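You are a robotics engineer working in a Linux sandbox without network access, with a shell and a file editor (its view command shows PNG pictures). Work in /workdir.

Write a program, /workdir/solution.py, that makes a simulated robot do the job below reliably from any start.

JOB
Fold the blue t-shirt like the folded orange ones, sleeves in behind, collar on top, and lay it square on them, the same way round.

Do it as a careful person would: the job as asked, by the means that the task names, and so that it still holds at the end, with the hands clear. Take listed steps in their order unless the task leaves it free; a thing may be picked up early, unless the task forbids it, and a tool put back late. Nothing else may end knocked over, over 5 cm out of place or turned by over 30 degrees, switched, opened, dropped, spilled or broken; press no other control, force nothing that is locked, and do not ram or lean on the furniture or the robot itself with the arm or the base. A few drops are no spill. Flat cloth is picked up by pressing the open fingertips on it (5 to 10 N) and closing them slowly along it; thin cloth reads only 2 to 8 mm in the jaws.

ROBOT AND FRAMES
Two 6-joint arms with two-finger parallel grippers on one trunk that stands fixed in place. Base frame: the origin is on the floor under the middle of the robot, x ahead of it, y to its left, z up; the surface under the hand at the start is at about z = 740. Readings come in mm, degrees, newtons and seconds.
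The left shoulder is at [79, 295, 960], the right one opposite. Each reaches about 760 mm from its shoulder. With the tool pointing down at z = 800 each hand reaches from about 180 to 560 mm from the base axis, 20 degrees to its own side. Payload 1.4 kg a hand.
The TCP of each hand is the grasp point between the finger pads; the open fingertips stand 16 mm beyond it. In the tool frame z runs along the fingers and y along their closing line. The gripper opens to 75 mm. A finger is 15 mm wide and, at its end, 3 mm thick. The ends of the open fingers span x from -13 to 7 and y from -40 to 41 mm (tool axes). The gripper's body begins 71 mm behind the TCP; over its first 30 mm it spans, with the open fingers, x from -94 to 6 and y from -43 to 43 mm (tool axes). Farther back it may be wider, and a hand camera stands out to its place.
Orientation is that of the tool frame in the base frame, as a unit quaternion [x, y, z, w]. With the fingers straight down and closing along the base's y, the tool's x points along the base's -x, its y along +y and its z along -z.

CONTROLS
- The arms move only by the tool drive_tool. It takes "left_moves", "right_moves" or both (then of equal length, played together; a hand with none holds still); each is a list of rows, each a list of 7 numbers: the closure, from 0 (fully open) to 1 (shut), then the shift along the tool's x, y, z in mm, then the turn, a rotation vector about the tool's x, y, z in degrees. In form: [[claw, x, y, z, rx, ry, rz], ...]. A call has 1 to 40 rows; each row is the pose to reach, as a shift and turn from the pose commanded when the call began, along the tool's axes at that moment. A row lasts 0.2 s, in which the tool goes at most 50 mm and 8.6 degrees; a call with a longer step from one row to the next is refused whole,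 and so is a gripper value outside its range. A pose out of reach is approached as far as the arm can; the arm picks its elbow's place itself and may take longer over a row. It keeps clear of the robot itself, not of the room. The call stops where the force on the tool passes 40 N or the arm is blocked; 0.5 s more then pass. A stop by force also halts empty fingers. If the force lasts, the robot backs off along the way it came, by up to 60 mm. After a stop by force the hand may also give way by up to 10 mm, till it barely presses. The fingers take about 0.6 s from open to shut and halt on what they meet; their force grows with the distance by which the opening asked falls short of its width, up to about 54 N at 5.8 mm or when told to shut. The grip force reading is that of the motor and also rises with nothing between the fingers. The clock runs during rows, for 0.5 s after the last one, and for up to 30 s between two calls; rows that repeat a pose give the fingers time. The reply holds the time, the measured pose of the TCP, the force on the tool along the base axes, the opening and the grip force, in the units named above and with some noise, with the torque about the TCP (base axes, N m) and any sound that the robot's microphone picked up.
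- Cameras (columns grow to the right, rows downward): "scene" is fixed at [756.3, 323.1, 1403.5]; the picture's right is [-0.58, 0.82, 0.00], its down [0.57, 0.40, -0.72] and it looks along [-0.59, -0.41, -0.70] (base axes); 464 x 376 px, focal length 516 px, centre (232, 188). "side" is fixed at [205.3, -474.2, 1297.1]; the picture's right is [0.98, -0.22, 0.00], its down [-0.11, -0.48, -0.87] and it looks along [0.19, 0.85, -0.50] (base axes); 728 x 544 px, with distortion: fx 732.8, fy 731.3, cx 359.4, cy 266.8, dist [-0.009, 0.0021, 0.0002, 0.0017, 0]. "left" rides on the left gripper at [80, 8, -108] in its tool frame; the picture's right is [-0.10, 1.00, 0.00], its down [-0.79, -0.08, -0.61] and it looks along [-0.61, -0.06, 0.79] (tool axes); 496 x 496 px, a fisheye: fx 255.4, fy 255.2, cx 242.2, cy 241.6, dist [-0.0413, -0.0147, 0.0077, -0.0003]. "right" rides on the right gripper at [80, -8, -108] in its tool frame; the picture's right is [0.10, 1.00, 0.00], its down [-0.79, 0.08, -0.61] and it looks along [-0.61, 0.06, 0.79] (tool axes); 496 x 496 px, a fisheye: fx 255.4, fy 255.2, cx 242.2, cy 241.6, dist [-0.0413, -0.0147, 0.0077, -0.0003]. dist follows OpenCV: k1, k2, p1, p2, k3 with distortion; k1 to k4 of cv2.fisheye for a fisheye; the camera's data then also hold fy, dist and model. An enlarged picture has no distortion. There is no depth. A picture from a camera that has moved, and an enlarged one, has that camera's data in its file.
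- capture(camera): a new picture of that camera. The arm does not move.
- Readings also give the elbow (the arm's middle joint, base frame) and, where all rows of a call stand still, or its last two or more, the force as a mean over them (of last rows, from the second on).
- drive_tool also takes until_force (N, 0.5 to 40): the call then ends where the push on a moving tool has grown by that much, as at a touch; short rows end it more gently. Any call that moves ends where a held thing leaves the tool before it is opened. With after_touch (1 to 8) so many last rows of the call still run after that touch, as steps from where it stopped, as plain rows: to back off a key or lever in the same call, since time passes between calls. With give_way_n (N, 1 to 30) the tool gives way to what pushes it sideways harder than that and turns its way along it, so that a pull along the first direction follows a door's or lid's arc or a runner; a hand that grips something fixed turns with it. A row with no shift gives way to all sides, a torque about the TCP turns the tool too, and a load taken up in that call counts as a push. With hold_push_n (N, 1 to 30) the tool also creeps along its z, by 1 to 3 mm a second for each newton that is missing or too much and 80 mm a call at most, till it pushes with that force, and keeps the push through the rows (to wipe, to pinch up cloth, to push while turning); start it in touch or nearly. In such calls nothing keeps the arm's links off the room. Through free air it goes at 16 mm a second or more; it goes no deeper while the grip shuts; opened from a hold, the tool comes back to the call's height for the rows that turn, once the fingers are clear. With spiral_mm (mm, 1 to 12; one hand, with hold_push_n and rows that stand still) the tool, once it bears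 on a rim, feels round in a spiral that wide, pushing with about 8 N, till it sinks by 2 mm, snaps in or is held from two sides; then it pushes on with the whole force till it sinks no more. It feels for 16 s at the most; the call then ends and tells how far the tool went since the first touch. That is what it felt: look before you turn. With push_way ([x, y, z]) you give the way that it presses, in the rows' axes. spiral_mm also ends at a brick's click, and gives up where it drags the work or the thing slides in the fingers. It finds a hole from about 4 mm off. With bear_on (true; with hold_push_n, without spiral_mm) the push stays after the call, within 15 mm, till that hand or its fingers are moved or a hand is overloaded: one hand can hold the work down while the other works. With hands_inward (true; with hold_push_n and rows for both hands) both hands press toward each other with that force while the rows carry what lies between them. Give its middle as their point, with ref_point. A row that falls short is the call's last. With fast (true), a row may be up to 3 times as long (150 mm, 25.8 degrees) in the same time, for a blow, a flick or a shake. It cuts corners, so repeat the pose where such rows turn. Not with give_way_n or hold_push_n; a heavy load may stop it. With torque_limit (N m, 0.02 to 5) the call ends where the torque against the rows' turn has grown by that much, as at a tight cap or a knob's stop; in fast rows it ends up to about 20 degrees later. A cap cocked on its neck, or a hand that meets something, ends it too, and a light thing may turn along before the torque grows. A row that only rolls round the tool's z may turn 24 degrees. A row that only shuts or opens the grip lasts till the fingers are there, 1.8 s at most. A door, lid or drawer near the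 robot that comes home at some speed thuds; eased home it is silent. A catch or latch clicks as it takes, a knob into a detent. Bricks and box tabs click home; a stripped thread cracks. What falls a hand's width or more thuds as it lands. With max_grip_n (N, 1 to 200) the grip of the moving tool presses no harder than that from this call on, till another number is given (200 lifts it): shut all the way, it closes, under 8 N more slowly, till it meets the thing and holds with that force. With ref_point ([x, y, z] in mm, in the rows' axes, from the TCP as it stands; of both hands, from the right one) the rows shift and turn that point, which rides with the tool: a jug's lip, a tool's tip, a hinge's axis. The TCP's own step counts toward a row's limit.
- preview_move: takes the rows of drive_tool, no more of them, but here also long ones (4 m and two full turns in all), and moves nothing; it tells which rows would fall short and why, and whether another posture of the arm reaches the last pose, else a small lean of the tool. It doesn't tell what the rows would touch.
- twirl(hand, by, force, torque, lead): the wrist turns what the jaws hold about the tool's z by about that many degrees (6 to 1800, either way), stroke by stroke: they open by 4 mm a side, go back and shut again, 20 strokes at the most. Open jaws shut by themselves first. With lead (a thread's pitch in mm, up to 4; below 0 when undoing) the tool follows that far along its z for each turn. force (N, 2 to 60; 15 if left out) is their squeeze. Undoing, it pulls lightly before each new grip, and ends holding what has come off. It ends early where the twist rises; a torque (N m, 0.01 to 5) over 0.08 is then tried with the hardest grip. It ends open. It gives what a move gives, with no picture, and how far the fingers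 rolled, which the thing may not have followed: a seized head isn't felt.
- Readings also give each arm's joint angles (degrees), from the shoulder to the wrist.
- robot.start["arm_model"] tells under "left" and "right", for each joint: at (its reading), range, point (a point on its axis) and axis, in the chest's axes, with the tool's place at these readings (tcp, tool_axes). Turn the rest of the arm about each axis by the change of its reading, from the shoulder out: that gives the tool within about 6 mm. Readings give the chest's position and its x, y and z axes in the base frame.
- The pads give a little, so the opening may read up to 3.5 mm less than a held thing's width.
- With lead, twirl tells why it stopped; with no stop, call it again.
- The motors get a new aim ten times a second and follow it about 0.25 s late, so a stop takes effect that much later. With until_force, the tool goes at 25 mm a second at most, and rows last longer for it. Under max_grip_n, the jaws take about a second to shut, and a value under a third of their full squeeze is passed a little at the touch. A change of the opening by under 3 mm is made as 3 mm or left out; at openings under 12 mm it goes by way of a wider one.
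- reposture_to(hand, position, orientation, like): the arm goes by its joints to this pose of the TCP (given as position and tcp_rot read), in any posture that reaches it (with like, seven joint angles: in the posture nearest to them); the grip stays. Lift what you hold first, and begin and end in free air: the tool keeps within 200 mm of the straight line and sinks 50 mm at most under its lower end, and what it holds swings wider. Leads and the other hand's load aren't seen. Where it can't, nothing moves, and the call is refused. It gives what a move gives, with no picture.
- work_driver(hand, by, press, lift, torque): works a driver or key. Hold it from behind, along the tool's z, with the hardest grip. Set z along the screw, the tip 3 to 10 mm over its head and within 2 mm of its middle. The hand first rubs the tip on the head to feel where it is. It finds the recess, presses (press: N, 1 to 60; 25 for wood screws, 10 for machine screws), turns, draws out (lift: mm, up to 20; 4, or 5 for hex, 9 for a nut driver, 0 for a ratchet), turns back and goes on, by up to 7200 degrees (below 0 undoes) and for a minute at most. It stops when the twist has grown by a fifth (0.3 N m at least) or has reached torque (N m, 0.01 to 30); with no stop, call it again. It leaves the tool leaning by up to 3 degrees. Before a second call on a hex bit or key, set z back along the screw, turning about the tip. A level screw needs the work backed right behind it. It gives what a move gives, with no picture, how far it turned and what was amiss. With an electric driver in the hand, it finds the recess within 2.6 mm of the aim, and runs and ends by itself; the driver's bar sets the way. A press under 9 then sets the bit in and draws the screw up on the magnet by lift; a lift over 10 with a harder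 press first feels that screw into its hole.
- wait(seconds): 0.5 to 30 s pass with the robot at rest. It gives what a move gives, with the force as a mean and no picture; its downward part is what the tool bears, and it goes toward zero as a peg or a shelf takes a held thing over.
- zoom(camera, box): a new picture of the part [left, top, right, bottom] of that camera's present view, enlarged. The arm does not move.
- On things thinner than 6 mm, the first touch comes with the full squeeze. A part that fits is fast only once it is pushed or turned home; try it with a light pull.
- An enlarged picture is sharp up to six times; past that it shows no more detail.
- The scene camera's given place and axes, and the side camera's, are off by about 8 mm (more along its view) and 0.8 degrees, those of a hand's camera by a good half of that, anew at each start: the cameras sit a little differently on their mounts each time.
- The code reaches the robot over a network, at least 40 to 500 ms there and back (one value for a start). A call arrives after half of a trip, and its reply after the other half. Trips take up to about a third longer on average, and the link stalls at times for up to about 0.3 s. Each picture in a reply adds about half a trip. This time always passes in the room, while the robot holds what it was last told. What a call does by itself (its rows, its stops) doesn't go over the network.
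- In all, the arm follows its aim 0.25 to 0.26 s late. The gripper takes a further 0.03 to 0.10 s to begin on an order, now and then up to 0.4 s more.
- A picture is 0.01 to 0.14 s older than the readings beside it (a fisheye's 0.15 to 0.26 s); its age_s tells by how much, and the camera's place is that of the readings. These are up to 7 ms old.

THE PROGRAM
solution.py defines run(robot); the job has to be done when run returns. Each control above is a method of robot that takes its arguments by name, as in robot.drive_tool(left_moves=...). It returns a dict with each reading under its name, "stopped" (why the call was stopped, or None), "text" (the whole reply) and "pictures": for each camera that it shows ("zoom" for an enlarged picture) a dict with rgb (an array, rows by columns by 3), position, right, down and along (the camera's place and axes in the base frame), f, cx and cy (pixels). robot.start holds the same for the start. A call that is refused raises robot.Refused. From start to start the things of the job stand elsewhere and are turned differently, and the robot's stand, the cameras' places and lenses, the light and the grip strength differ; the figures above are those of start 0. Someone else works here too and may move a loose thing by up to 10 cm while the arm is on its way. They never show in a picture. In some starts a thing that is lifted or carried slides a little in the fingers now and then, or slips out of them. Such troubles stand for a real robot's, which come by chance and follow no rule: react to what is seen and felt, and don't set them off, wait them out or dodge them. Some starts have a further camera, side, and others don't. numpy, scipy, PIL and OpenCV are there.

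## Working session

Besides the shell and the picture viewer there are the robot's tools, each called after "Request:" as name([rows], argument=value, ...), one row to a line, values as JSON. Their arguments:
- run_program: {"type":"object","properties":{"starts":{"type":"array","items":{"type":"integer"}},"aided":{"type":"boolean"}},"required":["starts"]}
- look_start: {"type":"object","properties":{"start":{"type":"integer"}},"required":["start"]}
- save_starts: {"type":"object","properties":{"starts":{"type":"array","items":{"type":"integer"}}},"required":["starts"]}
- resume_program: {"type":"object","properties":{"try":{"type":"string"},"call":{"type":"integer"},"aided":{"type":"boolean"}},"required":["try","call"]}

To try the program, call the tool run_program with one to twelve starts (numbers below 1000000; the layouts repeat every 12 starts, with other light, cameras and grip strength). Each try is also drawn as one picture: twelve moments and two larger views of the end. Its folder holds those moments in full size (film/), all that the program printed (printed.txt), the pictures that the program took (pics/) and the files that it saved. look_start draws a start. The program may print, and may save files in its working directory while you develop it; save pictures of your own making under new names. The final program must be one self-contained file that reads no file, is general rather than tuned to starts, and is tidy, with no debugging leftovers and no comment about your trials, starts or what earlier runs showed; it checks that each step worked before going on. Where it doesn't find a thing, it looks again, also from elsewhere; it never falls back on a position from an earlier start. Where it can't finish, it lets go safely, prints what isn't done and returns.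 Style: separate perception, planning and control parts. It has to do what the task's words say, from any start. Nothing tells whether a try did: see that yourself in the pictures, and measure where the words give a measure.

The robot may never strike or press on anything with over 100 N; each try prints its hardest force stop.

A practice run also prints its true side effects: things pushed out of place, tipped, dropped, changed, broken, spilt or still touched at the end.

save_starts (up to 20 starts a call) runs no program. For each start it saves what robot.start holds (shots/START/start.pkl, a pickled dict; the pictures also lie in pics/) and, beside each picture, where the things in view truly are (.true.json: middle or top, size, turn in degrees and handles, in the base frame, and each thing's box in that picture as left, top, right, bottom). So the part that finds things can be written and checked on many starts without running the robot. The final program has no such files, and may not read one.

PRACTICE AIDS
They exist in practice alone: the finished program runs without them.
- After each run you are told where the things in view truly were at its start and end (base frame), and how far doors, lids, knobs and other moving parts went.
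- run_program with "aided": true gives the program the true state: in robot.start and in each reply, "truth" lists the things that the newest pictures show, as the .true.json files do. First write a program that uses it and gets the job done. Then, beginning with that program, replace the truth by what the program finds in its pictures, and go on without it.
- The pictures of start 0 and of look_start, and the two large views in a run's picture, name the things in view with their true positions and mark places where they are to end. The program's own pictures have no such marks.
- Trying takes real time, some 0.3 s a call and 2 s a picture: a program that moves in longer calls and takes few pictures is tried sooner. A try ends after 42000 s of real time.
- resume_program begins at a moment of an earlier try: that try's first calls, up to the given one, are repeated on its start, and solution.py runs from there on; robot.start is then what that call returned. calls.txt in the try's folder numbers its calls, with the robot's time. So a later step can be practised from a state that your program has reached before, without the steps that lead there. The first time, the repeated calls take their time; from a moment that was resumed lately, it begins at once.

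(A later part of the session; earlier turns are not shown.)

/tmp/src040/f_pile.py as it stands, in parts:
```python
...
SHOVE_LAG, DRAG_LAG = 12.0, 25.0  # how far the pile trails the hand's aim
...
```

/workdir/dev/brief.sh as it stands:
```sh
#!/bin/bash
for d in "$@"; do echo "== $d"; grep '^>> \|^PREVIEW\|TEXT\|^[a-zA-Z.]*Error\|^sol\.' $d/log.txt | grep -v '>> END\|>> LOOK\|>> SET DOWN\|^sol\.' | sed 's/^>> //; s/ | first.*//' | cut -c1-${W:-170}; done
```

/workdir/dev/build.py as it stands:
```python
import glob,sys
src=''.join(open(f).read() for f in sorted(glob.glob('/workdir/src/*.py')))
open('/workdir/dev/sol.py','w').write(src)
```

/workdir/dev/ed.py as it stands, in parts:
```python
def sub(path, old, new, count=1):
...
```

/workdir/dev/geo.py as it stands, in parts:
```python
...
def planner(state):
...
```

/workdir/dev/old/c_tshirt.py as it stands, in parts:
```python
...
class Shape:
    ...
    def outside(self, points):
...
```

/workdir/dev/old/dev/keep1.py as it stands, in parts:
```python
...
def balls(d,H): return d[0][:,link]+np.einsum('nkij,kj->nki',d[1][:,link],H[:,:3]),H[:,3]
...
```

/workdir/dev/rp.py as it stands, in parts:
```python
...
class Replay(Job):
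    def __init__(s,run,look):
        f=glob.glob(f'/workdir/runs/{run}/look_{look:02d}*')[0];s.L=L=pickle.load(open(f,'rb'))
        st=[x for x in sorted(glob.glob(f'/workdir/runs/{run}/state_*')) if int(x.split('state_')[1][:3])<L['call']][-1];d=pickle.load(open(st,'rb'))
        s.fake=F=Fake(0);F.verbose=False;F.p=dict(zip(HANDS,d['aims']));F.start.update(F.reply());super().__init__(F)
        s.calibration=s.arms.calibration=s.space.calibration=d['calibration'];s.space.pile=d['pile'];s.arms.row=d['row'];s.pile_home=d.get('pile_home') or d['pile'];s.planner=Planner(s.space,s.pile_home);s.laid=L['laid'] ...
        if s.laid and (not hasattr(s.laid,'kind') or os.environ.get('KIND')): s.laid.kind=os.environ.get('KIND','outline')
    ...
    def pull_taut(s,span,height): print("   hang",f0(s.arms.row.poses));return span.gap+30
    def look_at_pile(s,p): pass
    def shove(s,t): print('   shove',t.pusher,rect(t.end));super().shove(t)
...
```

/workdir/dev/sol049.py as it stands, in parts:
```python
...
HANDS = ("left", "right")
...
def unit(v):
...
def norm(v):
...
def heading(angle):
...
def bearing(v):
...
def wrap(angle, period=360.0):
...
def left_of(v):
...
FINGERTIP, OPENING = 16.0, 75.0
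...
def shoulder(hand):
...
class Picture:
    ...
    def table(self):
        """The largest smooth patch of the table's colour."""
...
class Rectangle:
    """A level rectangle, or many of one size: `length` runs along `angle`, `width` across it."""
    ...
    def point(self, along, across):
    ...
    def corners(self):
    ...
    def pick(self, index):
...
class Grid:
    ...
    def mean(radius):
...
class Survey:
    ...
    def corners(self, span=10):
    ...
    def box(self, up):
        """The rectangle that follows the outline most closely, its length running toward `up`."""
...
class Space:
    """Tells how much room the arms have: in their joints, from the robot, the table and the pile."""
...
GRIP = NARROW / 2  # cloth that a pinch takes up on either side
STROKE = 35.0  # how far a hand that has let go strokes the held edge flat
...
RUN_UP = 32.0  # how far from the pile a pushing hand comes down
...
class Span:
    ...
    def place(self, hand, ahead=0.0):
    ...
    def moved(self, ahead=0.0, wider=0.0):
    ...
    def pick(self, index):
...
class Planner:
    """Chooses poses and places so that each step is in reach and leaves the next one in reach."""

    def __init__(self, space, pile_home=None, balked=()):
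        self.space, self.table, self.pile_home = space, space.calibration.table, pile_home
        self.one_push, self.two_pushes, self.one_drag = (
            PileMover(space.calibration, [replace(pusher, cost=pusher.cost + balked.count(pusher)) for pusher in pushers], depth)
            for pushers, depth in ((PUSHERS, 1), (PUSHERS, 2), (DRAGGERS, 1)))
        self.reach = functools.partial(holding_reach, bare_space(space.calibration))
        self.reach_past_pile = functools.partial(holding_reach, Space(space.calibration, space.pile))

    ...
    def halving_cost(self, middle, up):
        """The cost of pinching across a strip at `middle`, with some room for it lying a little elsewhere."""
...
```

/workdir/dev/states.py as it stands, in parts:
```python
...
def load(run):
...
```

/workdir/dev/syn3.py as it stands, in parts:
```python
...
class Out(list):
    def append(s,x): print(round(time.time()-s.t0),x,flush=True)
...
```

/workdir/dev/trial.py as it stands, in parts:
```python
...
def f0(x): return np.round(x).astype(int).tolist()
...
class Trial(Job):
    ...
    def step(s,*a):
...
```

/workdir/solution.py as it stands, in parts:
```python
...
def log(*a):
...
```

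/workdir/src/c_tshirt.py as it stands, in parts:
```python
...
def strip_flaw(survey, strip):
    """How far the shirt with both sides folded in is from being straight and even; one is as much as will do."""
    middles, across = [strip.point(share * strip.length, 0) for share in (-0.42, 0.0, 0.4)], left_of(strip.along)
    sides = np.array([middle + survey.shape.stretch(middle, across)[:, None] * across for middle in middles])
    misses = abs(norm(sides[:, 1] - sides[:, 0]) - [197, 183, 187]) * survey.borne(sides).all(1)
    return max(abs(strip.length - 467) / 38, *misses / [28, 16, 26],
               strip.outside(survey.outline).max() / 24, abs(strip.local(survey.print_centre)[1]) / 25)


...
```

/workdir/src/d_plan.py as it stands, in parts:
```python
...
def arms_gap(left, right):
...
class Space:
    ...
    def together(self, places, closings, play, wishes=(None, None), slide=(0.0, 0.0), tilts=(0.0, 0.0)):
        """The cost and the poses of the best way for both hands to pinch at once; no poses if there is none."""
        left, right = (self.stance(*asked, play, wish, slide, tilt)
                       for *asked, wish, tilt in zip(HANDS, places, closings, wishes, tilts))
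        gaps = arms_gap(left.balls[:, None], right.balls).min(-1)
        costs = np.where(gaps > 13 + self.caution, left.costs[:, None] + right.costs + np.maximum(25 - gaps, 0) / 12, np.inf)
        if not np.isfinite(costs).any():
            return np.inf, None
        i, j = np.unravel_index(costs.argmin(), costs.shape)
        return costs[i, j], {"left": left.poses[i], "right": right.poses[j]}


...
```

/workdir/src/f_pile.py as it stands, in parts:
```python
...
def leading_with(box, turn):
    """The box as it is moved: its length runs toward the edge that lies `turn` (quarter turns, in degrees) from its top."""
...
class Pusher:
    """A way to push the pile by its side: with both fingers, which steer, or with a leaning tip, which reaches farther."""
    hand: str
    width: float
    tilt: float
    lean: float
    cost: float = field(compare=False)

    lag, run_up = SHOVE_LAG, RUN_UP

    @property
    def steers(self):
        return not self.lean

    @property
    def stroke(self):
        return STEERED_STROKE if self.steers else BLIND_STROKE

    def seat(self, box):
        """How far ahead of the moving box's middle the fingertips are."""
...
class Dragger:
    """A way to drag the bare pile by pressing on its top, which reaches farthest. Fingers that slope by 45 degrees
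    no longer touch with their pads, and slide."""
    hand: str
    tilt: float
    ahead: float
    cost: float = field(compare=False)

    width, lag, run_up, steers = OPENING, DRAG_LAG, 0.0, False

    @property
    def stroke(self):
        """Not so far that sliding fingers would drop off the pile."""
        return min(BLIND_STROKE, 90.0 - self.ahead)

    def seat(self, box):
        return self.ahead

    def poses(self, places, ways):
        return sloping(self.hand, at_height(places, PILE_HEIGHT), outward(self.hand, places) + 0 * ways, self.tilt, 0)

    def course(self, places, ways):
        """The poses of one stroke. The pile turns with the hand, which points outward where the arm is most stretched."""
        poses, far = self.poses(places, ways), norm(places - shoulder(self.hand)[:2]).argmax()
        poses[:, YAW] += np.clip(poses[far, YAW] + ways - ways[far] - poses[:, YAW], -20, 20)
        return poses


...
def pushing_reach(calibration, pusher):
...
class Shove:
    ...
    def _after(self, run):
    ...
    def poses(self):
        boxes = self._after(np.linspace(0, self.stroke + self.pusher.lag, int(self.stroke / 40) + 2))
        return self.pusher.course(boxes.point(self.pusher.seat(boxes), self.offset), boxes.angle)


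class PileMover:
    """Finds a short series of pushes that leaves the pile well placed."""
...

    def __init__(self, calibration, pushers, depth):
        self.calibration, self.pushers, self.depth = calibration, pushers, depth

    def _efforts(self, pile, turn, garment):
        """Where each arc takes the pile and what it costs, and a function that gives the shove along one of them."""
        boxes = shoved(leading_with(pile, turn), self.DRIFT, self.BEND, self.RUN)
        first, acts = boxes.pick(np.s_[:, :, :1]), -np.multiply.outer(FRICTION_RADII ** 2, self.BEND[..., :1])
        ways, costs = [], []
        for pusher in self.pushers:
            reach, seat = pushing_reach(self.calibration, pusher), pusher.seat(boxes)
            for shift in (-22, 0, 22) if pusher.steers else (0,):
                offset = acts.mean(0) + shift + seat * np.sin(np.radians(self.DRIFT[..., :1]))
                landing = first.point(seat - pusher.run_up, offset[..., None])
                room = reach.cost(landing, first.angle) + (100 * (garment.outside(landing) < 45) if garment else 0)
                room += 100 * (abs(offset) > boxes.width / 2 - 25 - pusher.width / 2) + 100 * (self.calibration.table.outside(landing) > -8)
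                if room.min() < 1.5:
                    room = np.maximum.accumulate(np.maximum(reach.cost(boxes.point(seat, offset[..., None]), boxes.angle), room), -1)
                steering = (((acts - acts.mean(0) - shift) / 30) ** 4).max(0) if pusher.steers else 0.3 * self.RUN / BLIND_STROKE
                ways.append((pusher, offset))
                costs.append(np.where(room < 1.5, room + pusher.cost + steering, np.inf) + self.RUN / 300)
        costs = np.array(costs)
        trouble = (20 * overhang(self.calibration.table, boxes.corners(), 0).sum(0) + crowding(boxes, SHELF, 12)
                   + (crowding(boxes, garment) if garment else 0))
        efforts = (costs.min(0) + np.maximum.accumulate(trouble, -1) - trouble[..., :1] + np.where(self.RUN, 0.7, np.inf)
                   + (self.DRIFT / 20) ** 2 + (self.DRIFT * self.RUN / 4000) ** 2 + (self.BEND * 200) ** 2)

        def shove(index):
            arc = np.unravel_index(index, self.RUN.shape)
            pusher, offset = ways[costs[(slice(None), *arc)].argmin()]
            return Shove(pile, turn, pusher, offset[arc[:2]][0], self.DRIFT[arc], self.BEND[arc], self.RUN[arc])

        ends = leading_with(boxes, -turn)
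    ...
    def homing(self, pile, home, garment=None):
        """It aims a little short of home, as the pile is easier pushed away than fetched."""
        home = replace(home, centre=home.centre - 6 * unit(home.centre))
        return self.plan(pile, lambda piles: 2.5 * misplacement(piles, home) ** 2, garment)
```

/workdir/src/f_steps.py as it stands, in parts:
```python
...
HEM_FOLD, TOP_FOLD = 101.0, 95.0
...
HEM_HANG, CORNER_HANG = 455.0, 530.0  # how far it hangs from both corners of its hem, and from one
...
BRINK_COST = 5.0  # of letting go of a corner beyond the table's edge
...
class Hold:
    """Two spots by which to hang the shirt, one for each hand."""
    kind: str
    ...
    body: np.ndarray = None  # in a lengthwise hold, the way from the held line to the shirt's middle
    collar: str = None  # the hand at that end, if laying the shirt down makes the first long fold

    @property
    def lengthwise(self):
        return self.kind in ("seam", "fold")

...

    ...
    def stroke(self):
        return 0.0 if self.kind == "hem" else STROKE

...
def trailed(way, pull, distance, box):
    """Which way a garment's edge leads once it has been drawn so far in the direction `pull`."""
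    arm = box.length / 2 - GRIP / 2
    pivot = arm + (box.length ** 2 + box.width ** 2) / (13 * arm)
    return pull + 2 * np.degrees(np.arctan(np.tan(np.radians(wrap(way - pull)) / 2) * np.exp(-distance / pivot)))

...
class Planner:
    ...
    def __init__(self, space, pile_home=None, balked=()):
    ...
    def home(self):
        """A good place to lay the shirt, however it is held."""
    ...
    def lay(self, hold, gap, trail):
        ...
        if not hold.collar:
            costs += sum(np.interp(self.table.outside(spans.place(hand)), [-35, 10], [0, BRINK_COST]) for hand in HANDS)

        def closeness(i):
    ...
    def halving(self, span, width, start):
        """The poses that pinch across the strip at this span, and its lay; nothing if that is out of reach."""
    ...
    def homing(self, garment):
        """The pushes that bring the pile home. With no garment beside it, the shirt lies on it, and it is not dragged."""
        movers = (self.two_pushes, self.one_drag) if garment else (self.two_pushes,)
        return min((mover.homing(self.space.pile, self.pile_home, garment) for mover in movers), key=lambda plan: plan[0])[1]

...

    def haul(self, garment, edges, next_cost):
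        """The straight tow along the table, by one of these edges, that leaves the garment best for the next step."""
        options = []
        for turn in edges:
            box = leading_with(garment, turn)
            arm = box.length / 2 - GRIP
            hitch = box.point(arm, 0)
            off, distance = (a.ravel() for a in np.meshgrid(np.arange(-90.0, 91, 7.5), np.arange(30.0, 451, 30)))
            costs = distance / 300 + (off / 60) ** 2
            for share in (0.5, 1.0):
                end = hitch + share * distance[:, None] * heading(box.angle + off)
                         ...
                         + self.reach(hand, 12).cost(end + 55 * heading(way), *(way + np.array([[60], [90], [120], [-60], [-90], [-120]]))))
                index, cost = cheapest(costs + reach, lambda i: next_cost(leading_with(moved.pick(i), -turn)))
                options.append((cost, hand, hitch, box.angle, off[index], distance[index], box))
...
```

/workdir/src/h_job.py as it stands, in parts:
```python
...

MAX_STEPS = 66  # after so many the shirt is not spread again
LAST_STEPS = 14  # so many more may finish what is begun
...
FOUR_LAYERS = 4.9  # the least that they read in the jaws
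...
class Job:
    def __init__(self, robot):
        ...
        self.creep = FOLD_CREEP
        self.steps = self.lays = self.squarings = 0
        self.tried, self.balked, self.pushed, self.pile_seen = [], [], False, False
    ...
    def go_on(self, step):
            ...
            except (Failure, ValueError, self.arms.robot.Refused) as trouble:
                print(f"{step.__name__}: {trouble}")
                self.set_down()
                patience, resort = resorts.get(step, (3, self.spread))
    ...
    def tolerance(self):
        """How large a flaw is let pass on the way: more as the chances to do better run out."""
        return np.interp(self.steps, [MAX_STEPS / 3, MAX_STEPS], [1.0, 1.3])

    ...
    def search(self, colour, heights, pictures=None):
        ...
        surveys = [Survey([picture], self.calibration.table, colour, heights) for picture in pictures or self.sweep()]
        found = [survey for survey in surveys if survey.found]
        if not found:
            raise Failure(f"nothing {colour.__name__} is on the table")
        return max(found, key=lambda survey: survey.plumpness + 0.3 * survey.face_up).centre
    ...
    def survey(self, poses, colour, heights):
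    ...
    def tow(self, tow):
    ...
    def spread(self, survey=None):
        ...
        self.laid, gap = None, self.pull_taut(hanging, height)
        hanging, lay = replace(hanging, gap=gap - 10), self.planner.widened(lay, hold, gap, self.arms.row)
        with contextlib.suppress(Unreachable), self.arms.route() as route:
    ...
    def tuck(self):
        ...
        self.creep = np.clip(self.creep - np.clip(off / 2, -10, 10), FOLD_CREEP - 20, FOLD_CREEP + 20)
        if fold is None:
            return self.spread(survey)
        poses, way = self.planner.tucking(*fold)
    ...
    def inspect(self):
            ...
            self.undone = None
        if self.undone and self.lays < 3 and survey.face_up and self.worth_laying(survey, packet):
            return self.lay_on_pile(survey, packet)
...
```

View /tmp/m.png

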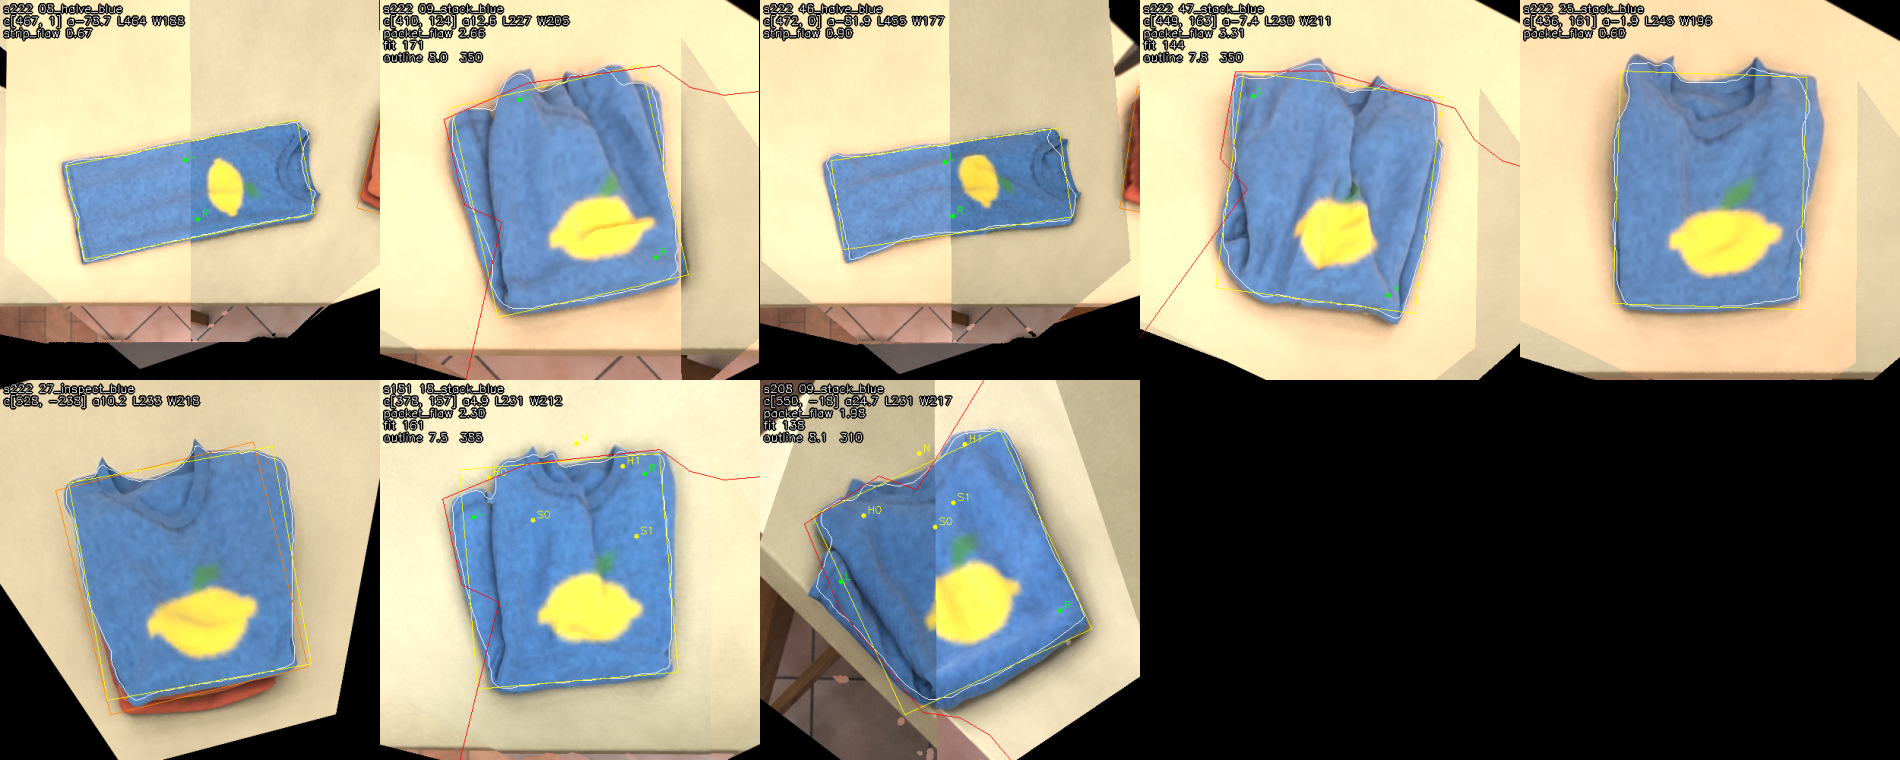

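```bash
cd /workdir/dev; cat ed.py; cat > e_x.py <<'EOF'
from ed import *
# tow near the table's edge
sub('f_steps.py',"""            arm = box.length / 2 - GRIP
            hitch = box.point(arm, 0)
""","""            arm = box.length / 2 - GRIP - max(self.table.outside(box.point(box.length / 2 + GRIP, 0)) + 12, 0)
            hitch = box.point(arm, 0)
""")
sub('f_steps.py',"            costs = distance / 300 + (off / 60) ** 2\n","            costs = distance / 300 + (off / 60) ** 2 + ((box.length / 2 - GRIP - arm) / 30) ** 2\n")
# crossed arms
sub('d_plan.py',"""        gaps = arms_gap(left.balls[:, None], right.balls).min(-1)
""","""        crossed = places[0][1] < places[1][1] - 100
        gaps = arms_gap(left.balls[:, None], right.balls).min(-1) - 16 * crossed
""")
# sideways slide in pushes
sub('f_pile.py',"""    lag, run_up = SHOVE_LAG, RUN_UP
""","""    lag, run_up = SHOVE_LAG, RUN_UP
    skid = 0.55  # by this share the fingers go farther sideways than the pile
""")
sub('f_pile.py',"    width, lag, run_up, steers = OPENING, DRAG_LAG, 0.0, False\n","    width, lag, run_up, skid, steers = OPENING, DRAG_LAG, 0.0, 0.0, False\n")
sub('f_pile.py',"""        boxes = self._after(np.linspace(0, self.stroke + self.pusher.lag, int(self.stroke / 40) + 2))
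        return self.pusher.course(boxes.point(self.pusher.seat(boxes), self.offset), boxes.angle)
""","""        runs = np.linspace(0, self.stroke + self.pusher.lag, int(self.stroke / 40) + 2)
        boxes, skids = self._after(runs), self.pusher.skid * np.sin(np.radians(self.drift)) * (runs - runs.mean())
        return self.pusher.course(boxes.point(self.pusher.seat(boxes), self.offset + skids), boxes.angle)
""")
sub('f_pile.py',"""            reach, seat = pushing_reach(self.calibration, pusher), pusher.seat(boxes)
""","""            reach, seat = pushing_reach(self.calibration, pusher), pusher.seat(boxes)
            slant = ((1 + pusher.skid) * self.DRIFT / 20) ** 2 * (1 + (self.RUN / 200) ** 2)
""")
sub('f_pile.py',"room + pusher.cost + steering, np.inf)","room + pusher.cost + steering + slant, np.inf)")
sub('f_pile.py',"""                   + (self.DRIFT / 20) ** 2 + (self.DRIFT * self.RUN / 4000) ** 2 + (self.BEND * 200) ** 2)""","""                   + (self.BEND * 200) ** 2)""")
sub('f_pile.py',"home.centre - 6 * unit(home.centre)","home.centre - 10 * unit(home.centre)")
EOF
python3 e_x.py; grep -n "def point" -A6 ../src/*.py; grep -n "class Laid" -A32 ../src/c_tshirt.py
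```

```text
def sub(path, old, new, count=1):
    path='/workdir/src/'+path if '/' not in path else path
    s=open(path).read(); assert old in s, (path, old[:70]); open(path,'w').write(s.replace(old,new,count))
def cut(path, start, end, new):
    path='/workdir/src/'+path if '/' not in path else path
    s=open(path).read(); a=s.index(start); b=s.index(end,a) if end else len(s); open(path,'w').write(s[:a]+new+s[b:])
../src/b_vision.py:191:    def point(self, along, across):
../src/b_vision.py-192-        return self.centre + along * self.along + across * left_of(self.along)
../src/b_vision.py-193-
../src/b_vision.py-194-    def local(self, points):
../src/b_vision.py-195-        offsets = np.asarray(points)[..., :2] - self.centre
../src/b_vision.py-196-        return np.stack([(offsets * axis).sum(-1) for axis in (self.along, left_of(self.along))], -1)
../src/b_vision.py-197-
42:class Laid:
43-    """How the shirt was last laid down: the kind of hold, where it was let go, how thick it was there, which way it
44-    trails, and how many times running each of those ends has been held."""
45-    kind: str
46-    ends: np.ndarray
47-    thicknesses: np.ndarray
48-    trail: np.ndarray
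49-    counts: tuple = (1, 1)
50-
51-    @property
52-    def gap(self):
53-        return norm(self.ends[0] - self.ends[1])
54-
55-    def depth(self, points):
56-        return (points - self.ends[0]) @ self.trail
57-
58-    def times_held(self, points):
59-        return (norm(points[:, None] - self.ends) < 80) @ np.array(self.counts)
60-
61-
62-SHIRT_GRID = Grid((-600, -400), (600, 900), CELL)
63-
64-
65-def fit_spread(survey, laid):
66-    """The flat shirt that covers the cloth and shares the most of its outline. Where the cloth was held, its outline
67-    tells little; where it hung lowest, nothing can be turned in. The printed front may have slid sideways."""
68-    def trust(points):
69-        return np.clip(laid.depth(points) / 90, 0.3, 1) if laid else np.ones(points.shape[:-1])
70-
71-    shirt = Shape(SHIRT_GRID, filled(SHIRT_GRID, SHIRT))
72-    rim, outline = resample(SHIRT, 10.0), survey.outline[::3]
73-    scene, stamp = Grid(survey.centre - 560, survey.centre + 560, 8.0), Grid((-340, -340), (348, 348), 8.0)
74-    distance = survey.shape.outside(scene.points)
```

```bash
cd /workdir/dev; cat > e_x.py <<'EOF'
from ed import *
sub('f_pile.py',"self.offset + skids), boxes.angle)","self.offset + skids[:, None]), boxes.angle)")
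EOF
python3 e_x.py; python3 build.py; cat > hom.py <<'EOF'
"homing with fitted errors: hom.py module"
import sys,importlib,pickle,glob,time
m=importlib.import_module(sys.argv[1]);sys.modules['sol']=m;globals().update({k:v for k,v in vars(m).items() if k[0]!='_'})
for run,b in(('049_start224',(446,-331,34)),('048_start188',(440,-345,25)),('048_start200',(430,-320,15)),('049_start220',(390,-300,12)),('048_start196',(370,-280,-20))):
    d=pickle.load(open(sorted(glob.glob(f'/workdir/runs/{run}/state_*'))[0],'rb'));home=d['pile_home'];S=Space(d['calibration']);out=[]
    for seed in range(4):
        rng=np.random.default_rng(seed);S.pile=replace(home,centre=np.array(b[:2])+rng.normal(0,10,2),angle=b[2]+rng.normal(0,5))
        for k in range(9):
            sh=Planner(S,home).homing(None)
            if not sh: break
            t=sh[0];a,e=S.pile,t.end;w=a.angle+t.turn+(e.angle-a.angle)/2;u=heading(w);v=left_of(u);s=np.sign(v@(a.centre-shoulder(t.pusher.hand)[:2]));v=v*s
            run_,lat,turn=(e.centre-a.centre)@u,(e.centre-a.centre)@v*(1+getattr(t.pusher,'skid',0)),s*(e.angle-a.angle)
            if t.pusher.steers: r=np.array([run_-6,.64*lat+.04*run_+1.4,1.05*turn-.5])+rng.normal(0,[6,5,1.5])
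            else: r=np.array([.9*run_-3,.8*lat+.3*turn,1.3*turn])+rng.normal(0,[8,4,3])
            S.pile=replace(a,centre=a.centre+r[0]*u+r[1]*v,angle=a.angle+s*r[2])
        out.append(f'{k}:{norm(S.pile.centre-home.centre):.0f}mm/{wrap(S.pile.angle-home.angle):.0f}')
    print(sys.argv[1],run,*out,flush=True)
EOF
(timeout 500 python3 hom.py sol049 > /tmp/a.txt & timeout 500 python3 hom.py sol > /tmp/b.txt; wait); cat /tmp/a.txt /tmp/b.txt
```

```text
sol049 049_start224 5:31mm/-11 5:41mm/-11 6:23mm/-8 4:44mm/-10
sol049 048_start188 6:39mm/-8 5:32mm/-8 4:7mm/-10 3:50mm/-9
sol049 048_start200 6:36mm/-10 5:50mm/-13 6:37mm/-7 5:8mm/-8
sol049 049_start220 5:19mm/-0 5:23mm/-3 5:21mm/-6 4:13mm/-3
sol049 048_start196 2:23mm/-5 3:24mm/-1 4:15mm/-5 5:19mm/-4
sol 049_start224 4:16mm/-14 4:19mm/-9 4:14mm/-19 5:20mm/-11
sol 048_start188 4:20mm/-9 5:20mm/-11 5:15mm/-12 3:26mm/-14
sol 048_start200 3:25mm/-8 3:13mm/-3 4:13mm/-12 4:18mm/-9
sol 049_start220 3:5mm/-11 3:7mm/-11 5:13mm/-4 5:19mm/2
sol 048_start196 2:9mm/-4 3:14mm/-3 4:13mm/-8 4:11mm/-2
```

```bash
cd /workdir/dev; cat > t_x.py <<'EOF'
import glob,re,numpy as np
R=[]
for run in ['043','044','045','046','047','048','049']:
  for d in sorted(glob.glob(f'/workdir/runs/{run}*')):
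    cur=None;area=0;n=0
    for l in open(d+'/log.txt'):
        w=l.split()
        if l.startswith('>> LOOK') and 'blue' in w[2]:
            area=int(w[4])
            if cur and len(cur)==6: R.append(cur+[area//1000])
            cur=None
        elif l.startswith('>> HOLD'): n+=1;cur=[d[14:].replace('start',''),n,w[2],area//1000]
        elif l.startswith('>> pinch') and cur and len(cur)==4: cur.append(round(sum(float(x) for x in re.findall(r'\], ([\d.]+)\)',l)),1))
        elif l.startswith('>> taut') and cur: cur.append(int(w[-1]))
print(len(R))
for r in sorted(R,key=lambda r:r[-1])[:28]: print(*r)
X=np.array([r[3:] for r in R if r[2]=='outline'])
for name,m in(('a<60,g<340',(X[:,0]<60)&(X[:,2]<340)),('+t>11',(X[:,0]<60)&(X[:,2]<340)&(X[:,1]>11)),('t>12,g<340',(X[:,2]<340)&(X[:,1]>12)),('t>13',X[:,1]>13),('all',X[:,1]>0)): print(name,m.sum(),np.percentile(X[m,3],[10,50,90]))
EOF
python3 t_x.py
```

```text
665
049_222 22 outline 29 15.2 288 0
049_222 21 outline 37 13.3 195 29
049_227 16 outline 36 14.8 327 34
048_181 16 outline 36 14.5 133 35
048_181 15 outline 48 13.4 241 36
049_227 15 outline 44 11.0 365 36
049_222 20 outline 49 14.8 285 37
043_173 21 outline 49 15.0 224 40
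048_191 15 outline 33 14.7 252 40
048_191 16 outline 40 10.7 338 43
043_173 22 hem 40 13.8 269 44
049_227 14 hem 48 14.5 252 44
043_148 15 outline 58 11.4 423 45
043_160 30 outline 51 15.3 113 47
043_173 11 outline 45 16.6 117 47
048_181 17 outline 35 7.1 216 47
043_152 1 outline 33 17.9 238 49
043_160 1 outline 42 9.0 436 49
043_152 5 outline 62 19.5 241 50
043_173 23 outline 44 14.1 152 50
048_197 14 outline 71 12.2 273 50
049_225 12 outline 55 11.6 331 50
048_200 1 outline 34 12.3 200 53
049_224 4 outline 72 7.4 369 53
048_196 8 outline 59 15.9 187 54
048_208 6 outline 51 16.1 267 54
043_152 7 outline 61 14.0 347 55
048_196 10 outline 81 7.9 458 55
a<60,g<340 42 [36.1 57.5 76.6]
+t>11 28 [34.7 53.5 61. ]
t>12,g<340 49 [ 36.8  60.  107.2]
t>13 63 [ 40.   81.  107.6]
all 290 [ 57.9  91.  117. ]
```

```bash
cd /workdir/dev; cat > e_x.py <<'EOF'
from ed import *
sub('f_steps.py',"""if laying the shirt down makes the first long fold

""","""if laying the shirt down makes the first long fold
    bunched: bool = False  # the shirt may hang as a lump, which lands under the hands and could slide off the table

""")
sub('f_steps.py','return 0.0 if self.kind == "hem" else STROKE','return 0.0 if self.kind == "hem" or self.bunched else STROKE')
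sub('f_steps.py',"""            costs += sum(np.interp(self.table.outside(spans.place(hand)), [-35, 10], [0, BRINK_COST]) for hand in HANDS)
""","""            brink = [-100, -55] if hold.bunched else [-35, 10]
            costs += sum(np.interp(self.table.outside(spans.place(hand)), brink, [0, BRINK_COST * (1 + hold.bunched)])
                         for hand in HANDS)
""")
sub('h_job.py',"""        hanging, lay = replace(hanging""","""        hold = replace(hold, bunched=survey.area < 62e3 and gap < 370 and sum(thicknesses) > 2 * FOUR_LAYERS + 1)
        hanging, lay = replace(hanging""")
sub('c_tshirt.py',"[197, 183, 187]","[197, 182, 187]")
sub('c_tshirt.py',"*misses / [28, 16, 26],\n               strip.outside(survey.outline).max() / 24","*misses / [28, 17, 26],\n               strip.outside(survey.outline).max() / 27")
sub('c_tshirt.py',"/ 0.15,","/ 0.165,")
sub('h_job.py',"self.lays < 3","self.lays < 2")
sub('h_job.py',"MAX_STEPS = 66  #","MAX_STEPS = 90  #")
sub('h_job.py',"[MAX_STEPS / 3, MAX_STEPS], [1.0, 1.3]","[MAX_STEPS / 3, MAX_STEPS], [1.0, 1.3]")
sub('h_job.py',"""        found = [survey for survey in surveys if survey.found]
""","""        found = [survey for survey in surveys if survey.found]
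        self.vain_searches = 0 if found else self.vain_searches + 1
""")
sub('h_job.py',"self.steps = self.lays = self.squarings = 0","self.steps = self.lays = self.squarings = self.vain_searches = 0")
sub('h_job.py',"""                print(f"{step.__name__}: {trouble}")
""","""                if self.vain_searches > 3:
                    raise
                print(f"{step.__name__}: {trouble}")
""")
EOF
python3 e_x.py; python3 build.py; cat > t_x.py <<'EOF'
from trial import *
for k in(222,220,221,224):
    d=pickle.load(open(sorted(glob.glob(f'/workdir/runs/049_start{k}/state_*'))[2],'rb'));P=Planner(Space(d['calibration'],d['pile']),d['pile_home'])
    for b in(False,True):
      for kind,tr in(('outline',1),('hem',-1)):
        l=P.lay(Hold(kind,bunched=b,hang=440. if tr>0 else HEM_HANG),280.,tr);print(k,b,kind,f0(l.span.middle),l.span.angle,l.travel,round(l.cost,1),[round(float(P.table.outside(l.span.place(h)))) for h in HANDS])
EOF
(timeout 560 python3 syn3.py 188 > /tmp/a.txt 2>&1 & (python3 t_x.py; python3 rp.py 049_start220 67 halve | tail -3; python3 rp.py 049_start220 49;  python3 rp.py 049_start220 73; timeout 300 python3 syn3.py 184) > /tmp/b.txt 2>&1; wait); cut -c1-170 /tmp/a.txt /tmp/b.txt
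```

```text
72 == 188 home c[106, -689] a-30.2 L245 W225 berth c[438, -383] a87.2 L245 W225
95   fold [340, -200] -5 T360 c2.5
96    pinch [[507, -20, -85, 30], [484, -446, 85, 0]] skews [8, 2]
115   packet [420, -80] 45 T234 c1.4
116    pinch [[368, -195, -4, 45], [487, -204, -9, -5]] skews [0, 5]
178    Pr t-12 l22 side0 -> [187, -698] -5 goal [400, -526] 76 stackcost 10.8
299    Pr t-12 l22 side0 -> [295, -648] 28 goal [390, -467] 90 stackcost 9.2
465    Pr t-12 l10 side0 -> [369, -600] 55 goal [403, -494] 81 stackcost 8.1
540    Pr t-12 l22 side0 -> [406, -515] 65 goal [425, -447] 85 stackcost 6.8
222 False outline [300, 0] 0.0 385.0 2.7 [-52, -52]
222 False hem [680, -40] 5.0 -480.0 0.9 [-289, -264]
222 True outline [380, 0] 0.0 310.0 7.9 [-132, -132]
222 True hem [680, -40] 5.0 -480.0 0.9 [-289, -264]
220 False outline [340, -320] 25.0 350.0 7.4 [-40, -303]
220 False hem [640, -180] 30.0 -455.0 5.9 [-150, -301]
220 True outline [380, -380] 55.0 350.0 4.4 [-104, -341]
220 True hem [640, -180] 30.0 -455.0 5.9 [-150, -301]
221 False outline [400, 380] -50.0 310.0 22.0 [-271, -163]
221 False hem [620, 140] -35.0 -430.0 15.3 [-283, -155]
221 True outline [380, 380] -45.0 310.0 14.3 [-285, -148]
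221 True hem [620, 140] -35.0 -430.0 15.3 [-283, -155]
224 False outline [320, -240] 15.0 350.0 5.6 [-27, -268]
224 False hem [660, -180] 20.0 -455.0 3.1 [-93, -213]
224 True outline [380, -380] 55.0 350.0 4.6 [-150, -280]
224 True hem [660, -180] 20.0 -455.0 4.7 [-93, -213]
Traceback (most recent call last):
  File "/workdir/dev/rp.py", line 23, in <module>
    J=Replay(sys.argv[1],int(sys.argv[2]));t=time.time();print(getattr(J,(sys.argv[3:]or['spread'])[0])().__name__,round(time.time()-t),'s')
                                                               ~~~~~~~~~~~~~~~~~~~~~~~~~~~~~~~~~~~~~~~~^^
  File "/workdir/dev/sol.py", line 2690, in halve
    self.tow(self.planner.haul(strip, (0, 180), lambda moved: self.planner.halving_cost(moved.centre, moved.angle)))
             ~~~~~~~~~~~~~~~~~^^^^^^^^^^^^^^^^^^^^^^^^^^^^^^^^^^^^^^^^^^^^^^^^^^^^^^^^^^^^^^^^^^^^^^^^^^^^^^^^^^^^^
  File "/workdir/dev/sol.py", line 2278, in haul
    raise Unreachable("the shirt cannot be drawn to where both hands reach it")
sol.Unreachable: the shirt cannot be drawn to where both hands reach it
   box c[466, -302] a127.7 L458 W173 ragged 24 -11
   frame c[464, -298] a127.7 L466 W173
   strip_flaw 0.88 w [198, 176, 167, 168, 176] bounds [[-240, -108], [231, 102]] out 24 fill 0.82 print [66, -2] crease 19
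   lie score 595 origin [528, -287] angle 207 wings 0.77 0.67 face False
   HOLD seam 1.6 rank 1 up -1.0 ['l'] gap 325 slack True lay [340, -360] 15.0 338 3.6 None | first [('seam', 1.5), ('seam', 1.6), ('seam', 2.0), ('seam', 2.0), ('seam', 2
   pinch [305, -220, 740, -115, 45, 0] [599, -83, 740, 25, 35, 0]
   hang [[445, -166, 1203, -155, -16, 68], [528, -476, 1203, -75, 36, 49]]
spread 29 s
   lie score 757 origin [477, -266] angle 44 wings 0.81 0.51 face False
   HOLD seam 1.8 rank 1 up -1.0 ['l'] gap 319 slack True lay [340, -360] 15.0 338 3.6 None | first [('seam', 1.5), ('seam', 1.8), ('seam', 2.0), ('seam', 2.0), ('seam', 2
   pinch [298, -203, 740, -115, 40, 0] [587, -68, 740, 35, 35, 0]
   hang [[446, -169, 1203, -156, -17, 68], [528, -473, 1203, -65, 44, 43]]
spread 29 s
62 == 184 home c[112, -587] a-66.8 L256 W224 berth c[372, -290] a-15.7 L256 W224
80   fold [340, -200] -5 T360 c4.4
80    pinch [[491, 3, -95, 25], [466, -420, -95, 0]] skews [-1, 1]
88   packet [500, -60] 25 T234 c3.7
89    pinch [[351, -215, -10, 45], [471, -216, 5, -5]] skews [-10, -5]
93    Pr t-14 l0 side90 -> [268, -489] -34 goal [279, -489] -40 stackcost 8.9
102    Pr t-14 l0 side90 -> [384, -274] -15 goal [384, -280] -12 stackcost 0.9
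103    pinch [[454, -15, -51, 40], [520, -136, 99, 5]] skews [10, 20]
105    Pr t-14 l0 side-90 -> [327, -412] -29 goal [242, -535] -42 stackcost 8.0
107    Pr t-14 l0 side-90 -> [229, -513] -44 goal [116, -596] -68 stackcost 9.4
109    Pr t-14 l0 side-90 -> [133, -584] -67 goal [117, -588] -68 stackcost 11.0
111    Pr t-14 l0 side-90 -> [116, -592] -66 goal [119, -589] -67 stackcost 11.0
112   None False
```

```bash
cd /workdir/dev; cat > t_x.py <<'EOF'
from rp import *
J=Replay('049_start220',67);P=J.planner
print(P.table.corners())
for a in(60,75,90,105,120,135):
    print(a,[(x,y) for x in range(360,541,45) for y in range(-330,-80,40) if P.halving_cost(np.array([x,y],float),a)<10])
EOF
python3 t_x.py
```

```text
[[  234.1 -1205.4]
 [ 1167.5  -267.6]
 [  656.5   241. ]
 [ -276.9  -696.8]]
60 [(360, -330), (360, -290), (360, -250), (360, -210), (360, -170), (405, -290), (405, -250), (405, -210), (405, -170), (405, -130), (450, -290), (450, -250), (450, -210), (450, -170), (450, -130), (450, -90), (495, -250), (495, -210), (495, -170), (495, -130), (495, -90), (540, -210), (540, -170), (540, -130)]
75 [(360, -210), (360, -170), (405, -290), (405, -250), (405, -210), (405, -170), (405, -130), (450, -250), (450, -210), (450, -170), (450, -130), (450, -90), (495, -90), (540, -90)]
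90 [(405, -210), (405, -170), (405, -130), (450, -210)]
105 [(405, -170), (405, -130)]
120 []
135 []
```

```bash
cd /workdir/dev; cat > e_x.py <<'EOF'
from ed import *
sub('f_steps.py',"next_cost(leading_with(moved.pick(i), -turn)))","next_cost(leading_with(moved.pick(i), -turn)), len(costs))")
sub('f_pile.py',"""    def __init__(self, calibration, pushers, depth):
        self.calibration, self.pushers, self.depth = calibration, pushers, depth
""","""    def __init__(self, calibration, pushers, depth, drift_cost=1.0):
        self.calibration, self.pushers, self.depth, self.drift_cost = calibration, pushers, depth, drift_cost
""")
sub('f_pile.py',"""            slant = ((1 + pusher.skid) * self.DRIFT / 20) ** 2 * (1 + (self.RUN / 200) ** 2)
""","")
sub('f_pile.py',"room + pusher.cost + steering + slant, np.inf)","room + pusher.cost + steering, np.inf)")
sub('f_pile.py',"""                   + (self.BEND * 200) ** 2)""","""                   + self.drift_cost * (self.DRIFT / 20) ** 2 * (1 + (self.RUN / 200) ** 2) + (self.BEND * 200) ** 2)""")
sub('f_steps.py',"""        movers = (self.two_pushes, self.one_drag) if garment else (self.two_pushes,)
""","""        movers = [PileMover(self.space.calibration, self.two_pushes.pushers, 2, drift_cost=2.4)] + [self.one_drag] * bool(garment)
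""")
EOF
python3 e_x.py; python3 build.py; for d in $(grep -l "^>> tow" ../runs/04[3-9]*/log.txt); do r=$(echo $d | cut -d/ -f3); python3 short.py ${r%%_*} ${r##*start} | grep -A2 " tow" | cut -c1-150 | sed "s/^/$r /"; done; sed -i 's/^    def look_at_pile(s,p): pass/    def look_at_pile(s,p): pass\n    def tow(s,t): print("   tow",t.hand,[(f0(p),round(float(w))) for p,h,w in t.stops]);super().tow(t)/' rp.py; timeout 400 python3 rp.py 049_start220 67 halve 2>&1 | tail -3
```

```text
043_start160 567 halve #36 strip 0.95 [186 181 182 187 192] out 23 fill 0.91 print [61, -10] crease 294 tow P2.1
043_start160 577 halve #37 strip 0.32 [192 180 182 191 153] out 7 fill 0.89 print [64, -8] crease 100 P7.8/6.9
043_start160 589 stack #38 packet 5.83 [207 226 241 240 230] out 8 fill 0.87 print [-46, -32] crease 2331
043_start161 214 halve #17 strip 0.63 [209 189 183 187 176] out 15 fill 0.87 print [62, -6] crease 0 tow P2.2
043_start161 224 halve #18 strip 0.74 [208 193 186 179 173] out 18 fill 0.87 print [66, -6] crease 0 P5.8/8.3
043_start161 234 stack #19 packet 0.95 [193 208 221 226 212] out 14 fill 0.86 print [-47, -6] crease 19 shove
048_start188 314 halve #21 strip 0.64 [198 183 185 182 195] out 15 fill 0.91 print [63, 16] crease 31 tow P1.6
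048_start188 324 halve #22 strip 0.82 [197 186 186 181 194] out 12 fill 0.9 print [64, 20] crease 44 P6.2/6.6
048_start188 334 stack #23 packet 0.82 [183 194 207 215 225] out 15 fill 0.88 print [-43, 15] crease 19 shove
048_start197 200 halve #17 strip 0.98 [219 201 196 189 193] out 24 fill 0.86 print [65, -6] crease 0 tow P2.4
048_start197 210 halve #18 strip 0.94 [215 199 198 193 190] out 15 fill 0.89 print [64, -5] crease 0 P7.0/5.5
048_start197 220 stack #19 packet 0.68 [203 205 208 221 225] out 14 fill 0.9 print [-43, -3] crease 50 shove
049_start221 272 halve #21 strip 0.6 [207 192 182 180 189] out 15 fill 0.89 print [66, 0] crease 0 tow P2.4
049_start221 282 halve #22 strip 1.05 [203 180 170 169 175] out 25 fill 0.85 print [64, -4] crease 262
049_start221 288 spread fit386U outl 6.5 r0 g0.0 413 P5.5/5.8 ->414
  File "/workdir/dev/sol.py", line 2277, in haul
    raise Unreachable("the shirt cannot be drawn to where both hands reach it")
sol.Unreachable: the shirt cannot be drawn to where both hands reach it
```

```bash
cd /workdir/dev; grep -n "haul(" ../src/*.py; cat > e_x.py <<'EOF'
from ed import *
sub('f_steps.py','''    def haul(self, garment, edges, next_cost):
        """The straight tow along the table, by one of these edges, that leaves the garment best for the next step."""
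        options = []
        for turn in edges:
            box = leading_with(garment, turn)
''','''    def halvable(self, spots, body):
        """Whether both hands will reach the middle of the strip that this second long fold leaves, at worst after a tow."""
        strip = Rectangle(spots.mean(0) + TOP_FOLD * body, bearing(spots[1] - spots[0]), STRIP_LENGTH, 2 * TOP_FOLD)
        with contextlib.suppress(Unreachable):
            return self.halving_cost(strip.centre, strip.angle) < np.inf or bool(self.haul(strip))
        return False

    def haul(self, strip):
        """The straight tow along the table, by its collar or its hem, that leaves the strip best for halving."""
        options = []
        for turn in (0, 180):
            box = leading_with(strip, turn)
''')
sub('f_steps.py',"lambda i: next_cost(leading_with(moved.pick(i), -turn)), len(costs))","lambda i: self.halving_cost(moved.centre[i], way[i] - turn), len(costs))")
sub('h_job.py',"self.planner.haul(strip, (0, 180), lambda moved: self.planner.halving_cost(moved.centre, moved.angle))","self.planner.haul(strip)")
sub('h_job.py',"        if fold is None:\n",'        if fold is None or self.tried.count("fold") < 3 and not self.planner.halvable(*fold):\n')
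sub('c_tshirt.py',"abs(strip.length - 467)","abs(strip.length - STRIP_LENGTH)")
EOF
python3 e_x.py; sed -n 1,24p ../src/c_tshirt.py
```

```text
../src/f_steps.py:594:    def haul(self, garment, edges, next_cost):
../src/h_job.py:304:            self.tow(self.planner.haul(strip, (0, 180), lambda moved: self.planner.halving_cost(moved.centre, moved.angle)))


# The shirt spread out, in its own axes: u runs across it, v from the hem to the collar.
HEM_CORNER, ARMPIT, CUFF, SLEEVE_TIP = (170.0, 0.0), (177.0, 278.0), (219.0, 286.0), (262.0, 368.0)
SHOULDER, COLLAR_SIDE, NAPE, PRINT = (186.0, 427.0), (55.0, 478.0), (18.0, 464.0), (0.0, 307.0)
HALF_SHIRT = np.array([HEM_CORNER, ARMPIT, CUFF, SLEEVE_TIP, SHOULDER, COLLAR_SIDE, NAPE])
SHIRT = np.vstack([HALF_SHIRT, HALF_SHIRT[::-1] * [-1, 1]])
PRINT_AREA = 6700.0
SHIRT_MIDDLE = np.array([0.0, 240.0])


def filled(grid, *polygons):
    image = np.zeros(grid.shape, np.uint8)
    for polygon in polygons:
        cv2.fillPoly(image, [np.round(grid.to_cells(polygon) * 16).astype(np.int32)], 1, shift=4)
    return image > 0


@dataclass
class Spread:
    """The shirt lying flat, its middle at `origin` and its collar toward `angle`."""
    origin: np.ndarray
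    angle: float
    score: float = 0.0
```

```bash
cd /workdir/dev; cat > e_x.py <<'EOF'
from ed import *
sub('c_tshirt.py',"PRINT_AREA = 6700.0\n","PRINT_AREA = 6700.0\nSTRIP_LENGTH = 467.0  # with both sides folded in\n")
EOF
python3 e_x.py; python3 build.py; (timeout 500 python3 hom.py sol > /tmp/a.txt 2>&1 & (python3 rp.py 049_start220 66 tuck; python3 rp.py 048_start188 20 tuck; python3 rp.py 049_start221 20 tuck; python3 rp.py 049_start221 21 halve;python3 rp.py 049_start222 7 tuck; python3 rp.py 049_start220 7 tuck) > /tmp/b.txt 2>&1; wait); cut -c1-170 /tmp/a.txt /tmp/b.txt | grep -v "lie score"
```

```text
sol 049_start224 4:16mm/-14 4:19mm/-9 4:14mm/-19 5:20mm/-11
sol 048_start188 5:14mm/-12 5:20mm/-11 4:14mm/-13 3:26mm/-14
sol 048_start200 3:25mm/-8 3:13mm/-3 4:13mm/-12 4:18mm/-9
sol 049_start220 3:13mm/-6 3:18mm/-11 5:13mm/-4 5:19mm/2
sol 048_start196 2:9mm/-4 3:14mm/-3 4:13mm/-8 4:11mm/-2
flaws [ 0.6  0.6  0.1  0.1 -0.2] 25.0 -3.0
   HOLD fold 0.1 rank 0 up -1.0 ['l'] gap 417 slack True lay [340, -200] -5.0 362 4.8 left | first [('fold', 0.1), ('seam', 1.6), ('seam', 1.6), ('seam', 1.9), ('seam', 2
   pinch [272, -190, 740, -56, 15, 0] [503, -537, 740, -66, 5, 0]
   hang [[520, -9, 1147, -95, 27, 48], [484, -420, 1147, -105, 1, 35]]
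tuck 30 s
flaws [0.3 0.3 0.2 0.  0.1] 7.0 8.0
   HOLD fold 0.1 rank 0 up -1.0 ['l'] gap 419 slack True lay [340, -200] -5.0 360 2.6 left | first [('fold', 0.1), ('seam', 1.5), ('seam', 1.6), ('seam', 1.9), ('seam', 1
   pinch [257, -189, 740, -60, 15, 0] [466, -552, 740, -60, 0, 0]
   hang [[519, -7, 1145, -95, 26, 48], [483, -421, 1145, -95, 7, 34]]
tuck 37 s
flaws [ 0.3  0.7  0.2  0.  -0.1] 4.0 4.0
   pinch [451, 436, 740, 95, 0, 0] [480, 7, 740, 85, 20, 0]
halve 1 s
   box c[388, 209] a-85.9 L460 W186 ragged 14 -9
   frame c[389, 204] a-85.9 L471 W186
   strip_flaw 0.53 w [207, 189, 182, 180, 189] bounds [[-242, -101], [233, 106]] out 14 fill 0.89 print [66, 0] crease 0
   tow left [([403, 6], -86), ([413, 7], -84), ([444, 9], -78), ([475, 12], -73), ([506, 14], -67)]
   pinch [403, 6, 740, 14, 0, 0]
halve 10 s
flaws [ 0.3  0.3  0.1  0.  -0.3] 1.0 5.0
   pinch [363, 193, 740, -80, 0, 0] [448, -219, 740, -80, 0, 0]
halve 1 s
flaws [0.3 0.6 0.1 0.  0.2] -3.0 -8.0
   pinch [512, -7, 740, -88, 35, 0] [452, -425, 740, -98, 0, 0]
halve 1 s
```

```bash
cd /workdir/runs/049_start220; python3 /workdir/dev/mont.py /tmp/m.png 6 300 $(ls top_*blue.png | awk -F_ '$2>=73 && $2<=90'); grep "HOLD" log.txt | tail -18 | sed 's/slack True//;s/| first.*//' | cut -c8-120
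```

```text
 seam 1.8 rank 1 up -1.0 ['l'] gap 317  lay [340, -360] 15.0 338 3.6 None 
 seam 1.5 rank 0 up -1.0 ['l'] gap 370  lay [340, -360] 15.0 338 3.6 None 
 outline 5.1 rank 0 up -0.0 ['l'] gap 355  lay [340, -340] 15.0 310 11.0 None 
 outline 5.6 rank 0 up -0.0 ['l'] gap 331  lay [340, -340] 15.0 310 11.0 None 
 outline 5.8 rank 1 up 0.0 ['l'] gap 206  lay [340, -340] 15.0 310 11.0 None 
 outline 5.7 rank 0 up -0.0 ['l'] gap 325  lay [340, -340] 15.0 310 11.0 None 
 outline 5.2 rank 1 up -0.0 ['l'] gap 351  lay [340, -340] 15.0 310 11.0 None 
 outline 6.0 rank 1 up -0.0 ['l'] gap 430  lay [300, -280] 5.0 350 13.9 None 
 outline 4.6 rank 0 up 0.0 ['l'] gap 339  lay [340, -340] 15.0 310 11.0 None 
 hem 4.2 rank 0 up -0.0 ['l'] gap 245  lay [660, -200] 20.0 -455 5.8 None 
 seam 1.8 rank 0 up -1.0 ['l'] gap 319  lay [540, -240] 30.0 -338 7.1 None 
 outline 6.0 rank 14 up 0.0 ['l'] gap 278  lay [340, -340] 15.0 310 11.0 None 
 outline 5.5 rank 1 up -0.0 ['l'] gap 329  lay [340, -340] 15.0 310 11.0 None 
 seam 4.3 rank 1 up -1.0 ['l'] gap 356  lay [340, -360] 15.0 338 3.6 None 
 outline 5.9 rank 3 up -0.0 ['l'] gap 258  lay [340, -340] 15.0 310 11.0 None 
 seam 2.2 rank 0 up -1.0 ['l'] gap 389  lay [340, -360] 15.0 338 3.8 None 
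 outline 5.7 rank 2 up -0.6 ['l'] gap 255  lay [340, -340] 15.0 310 11.0 None 
 hem 5.9 rank 1 up -0.0 ['l'] gap 258  lay [660, -200] 20.0 -455 5.8 None 
```

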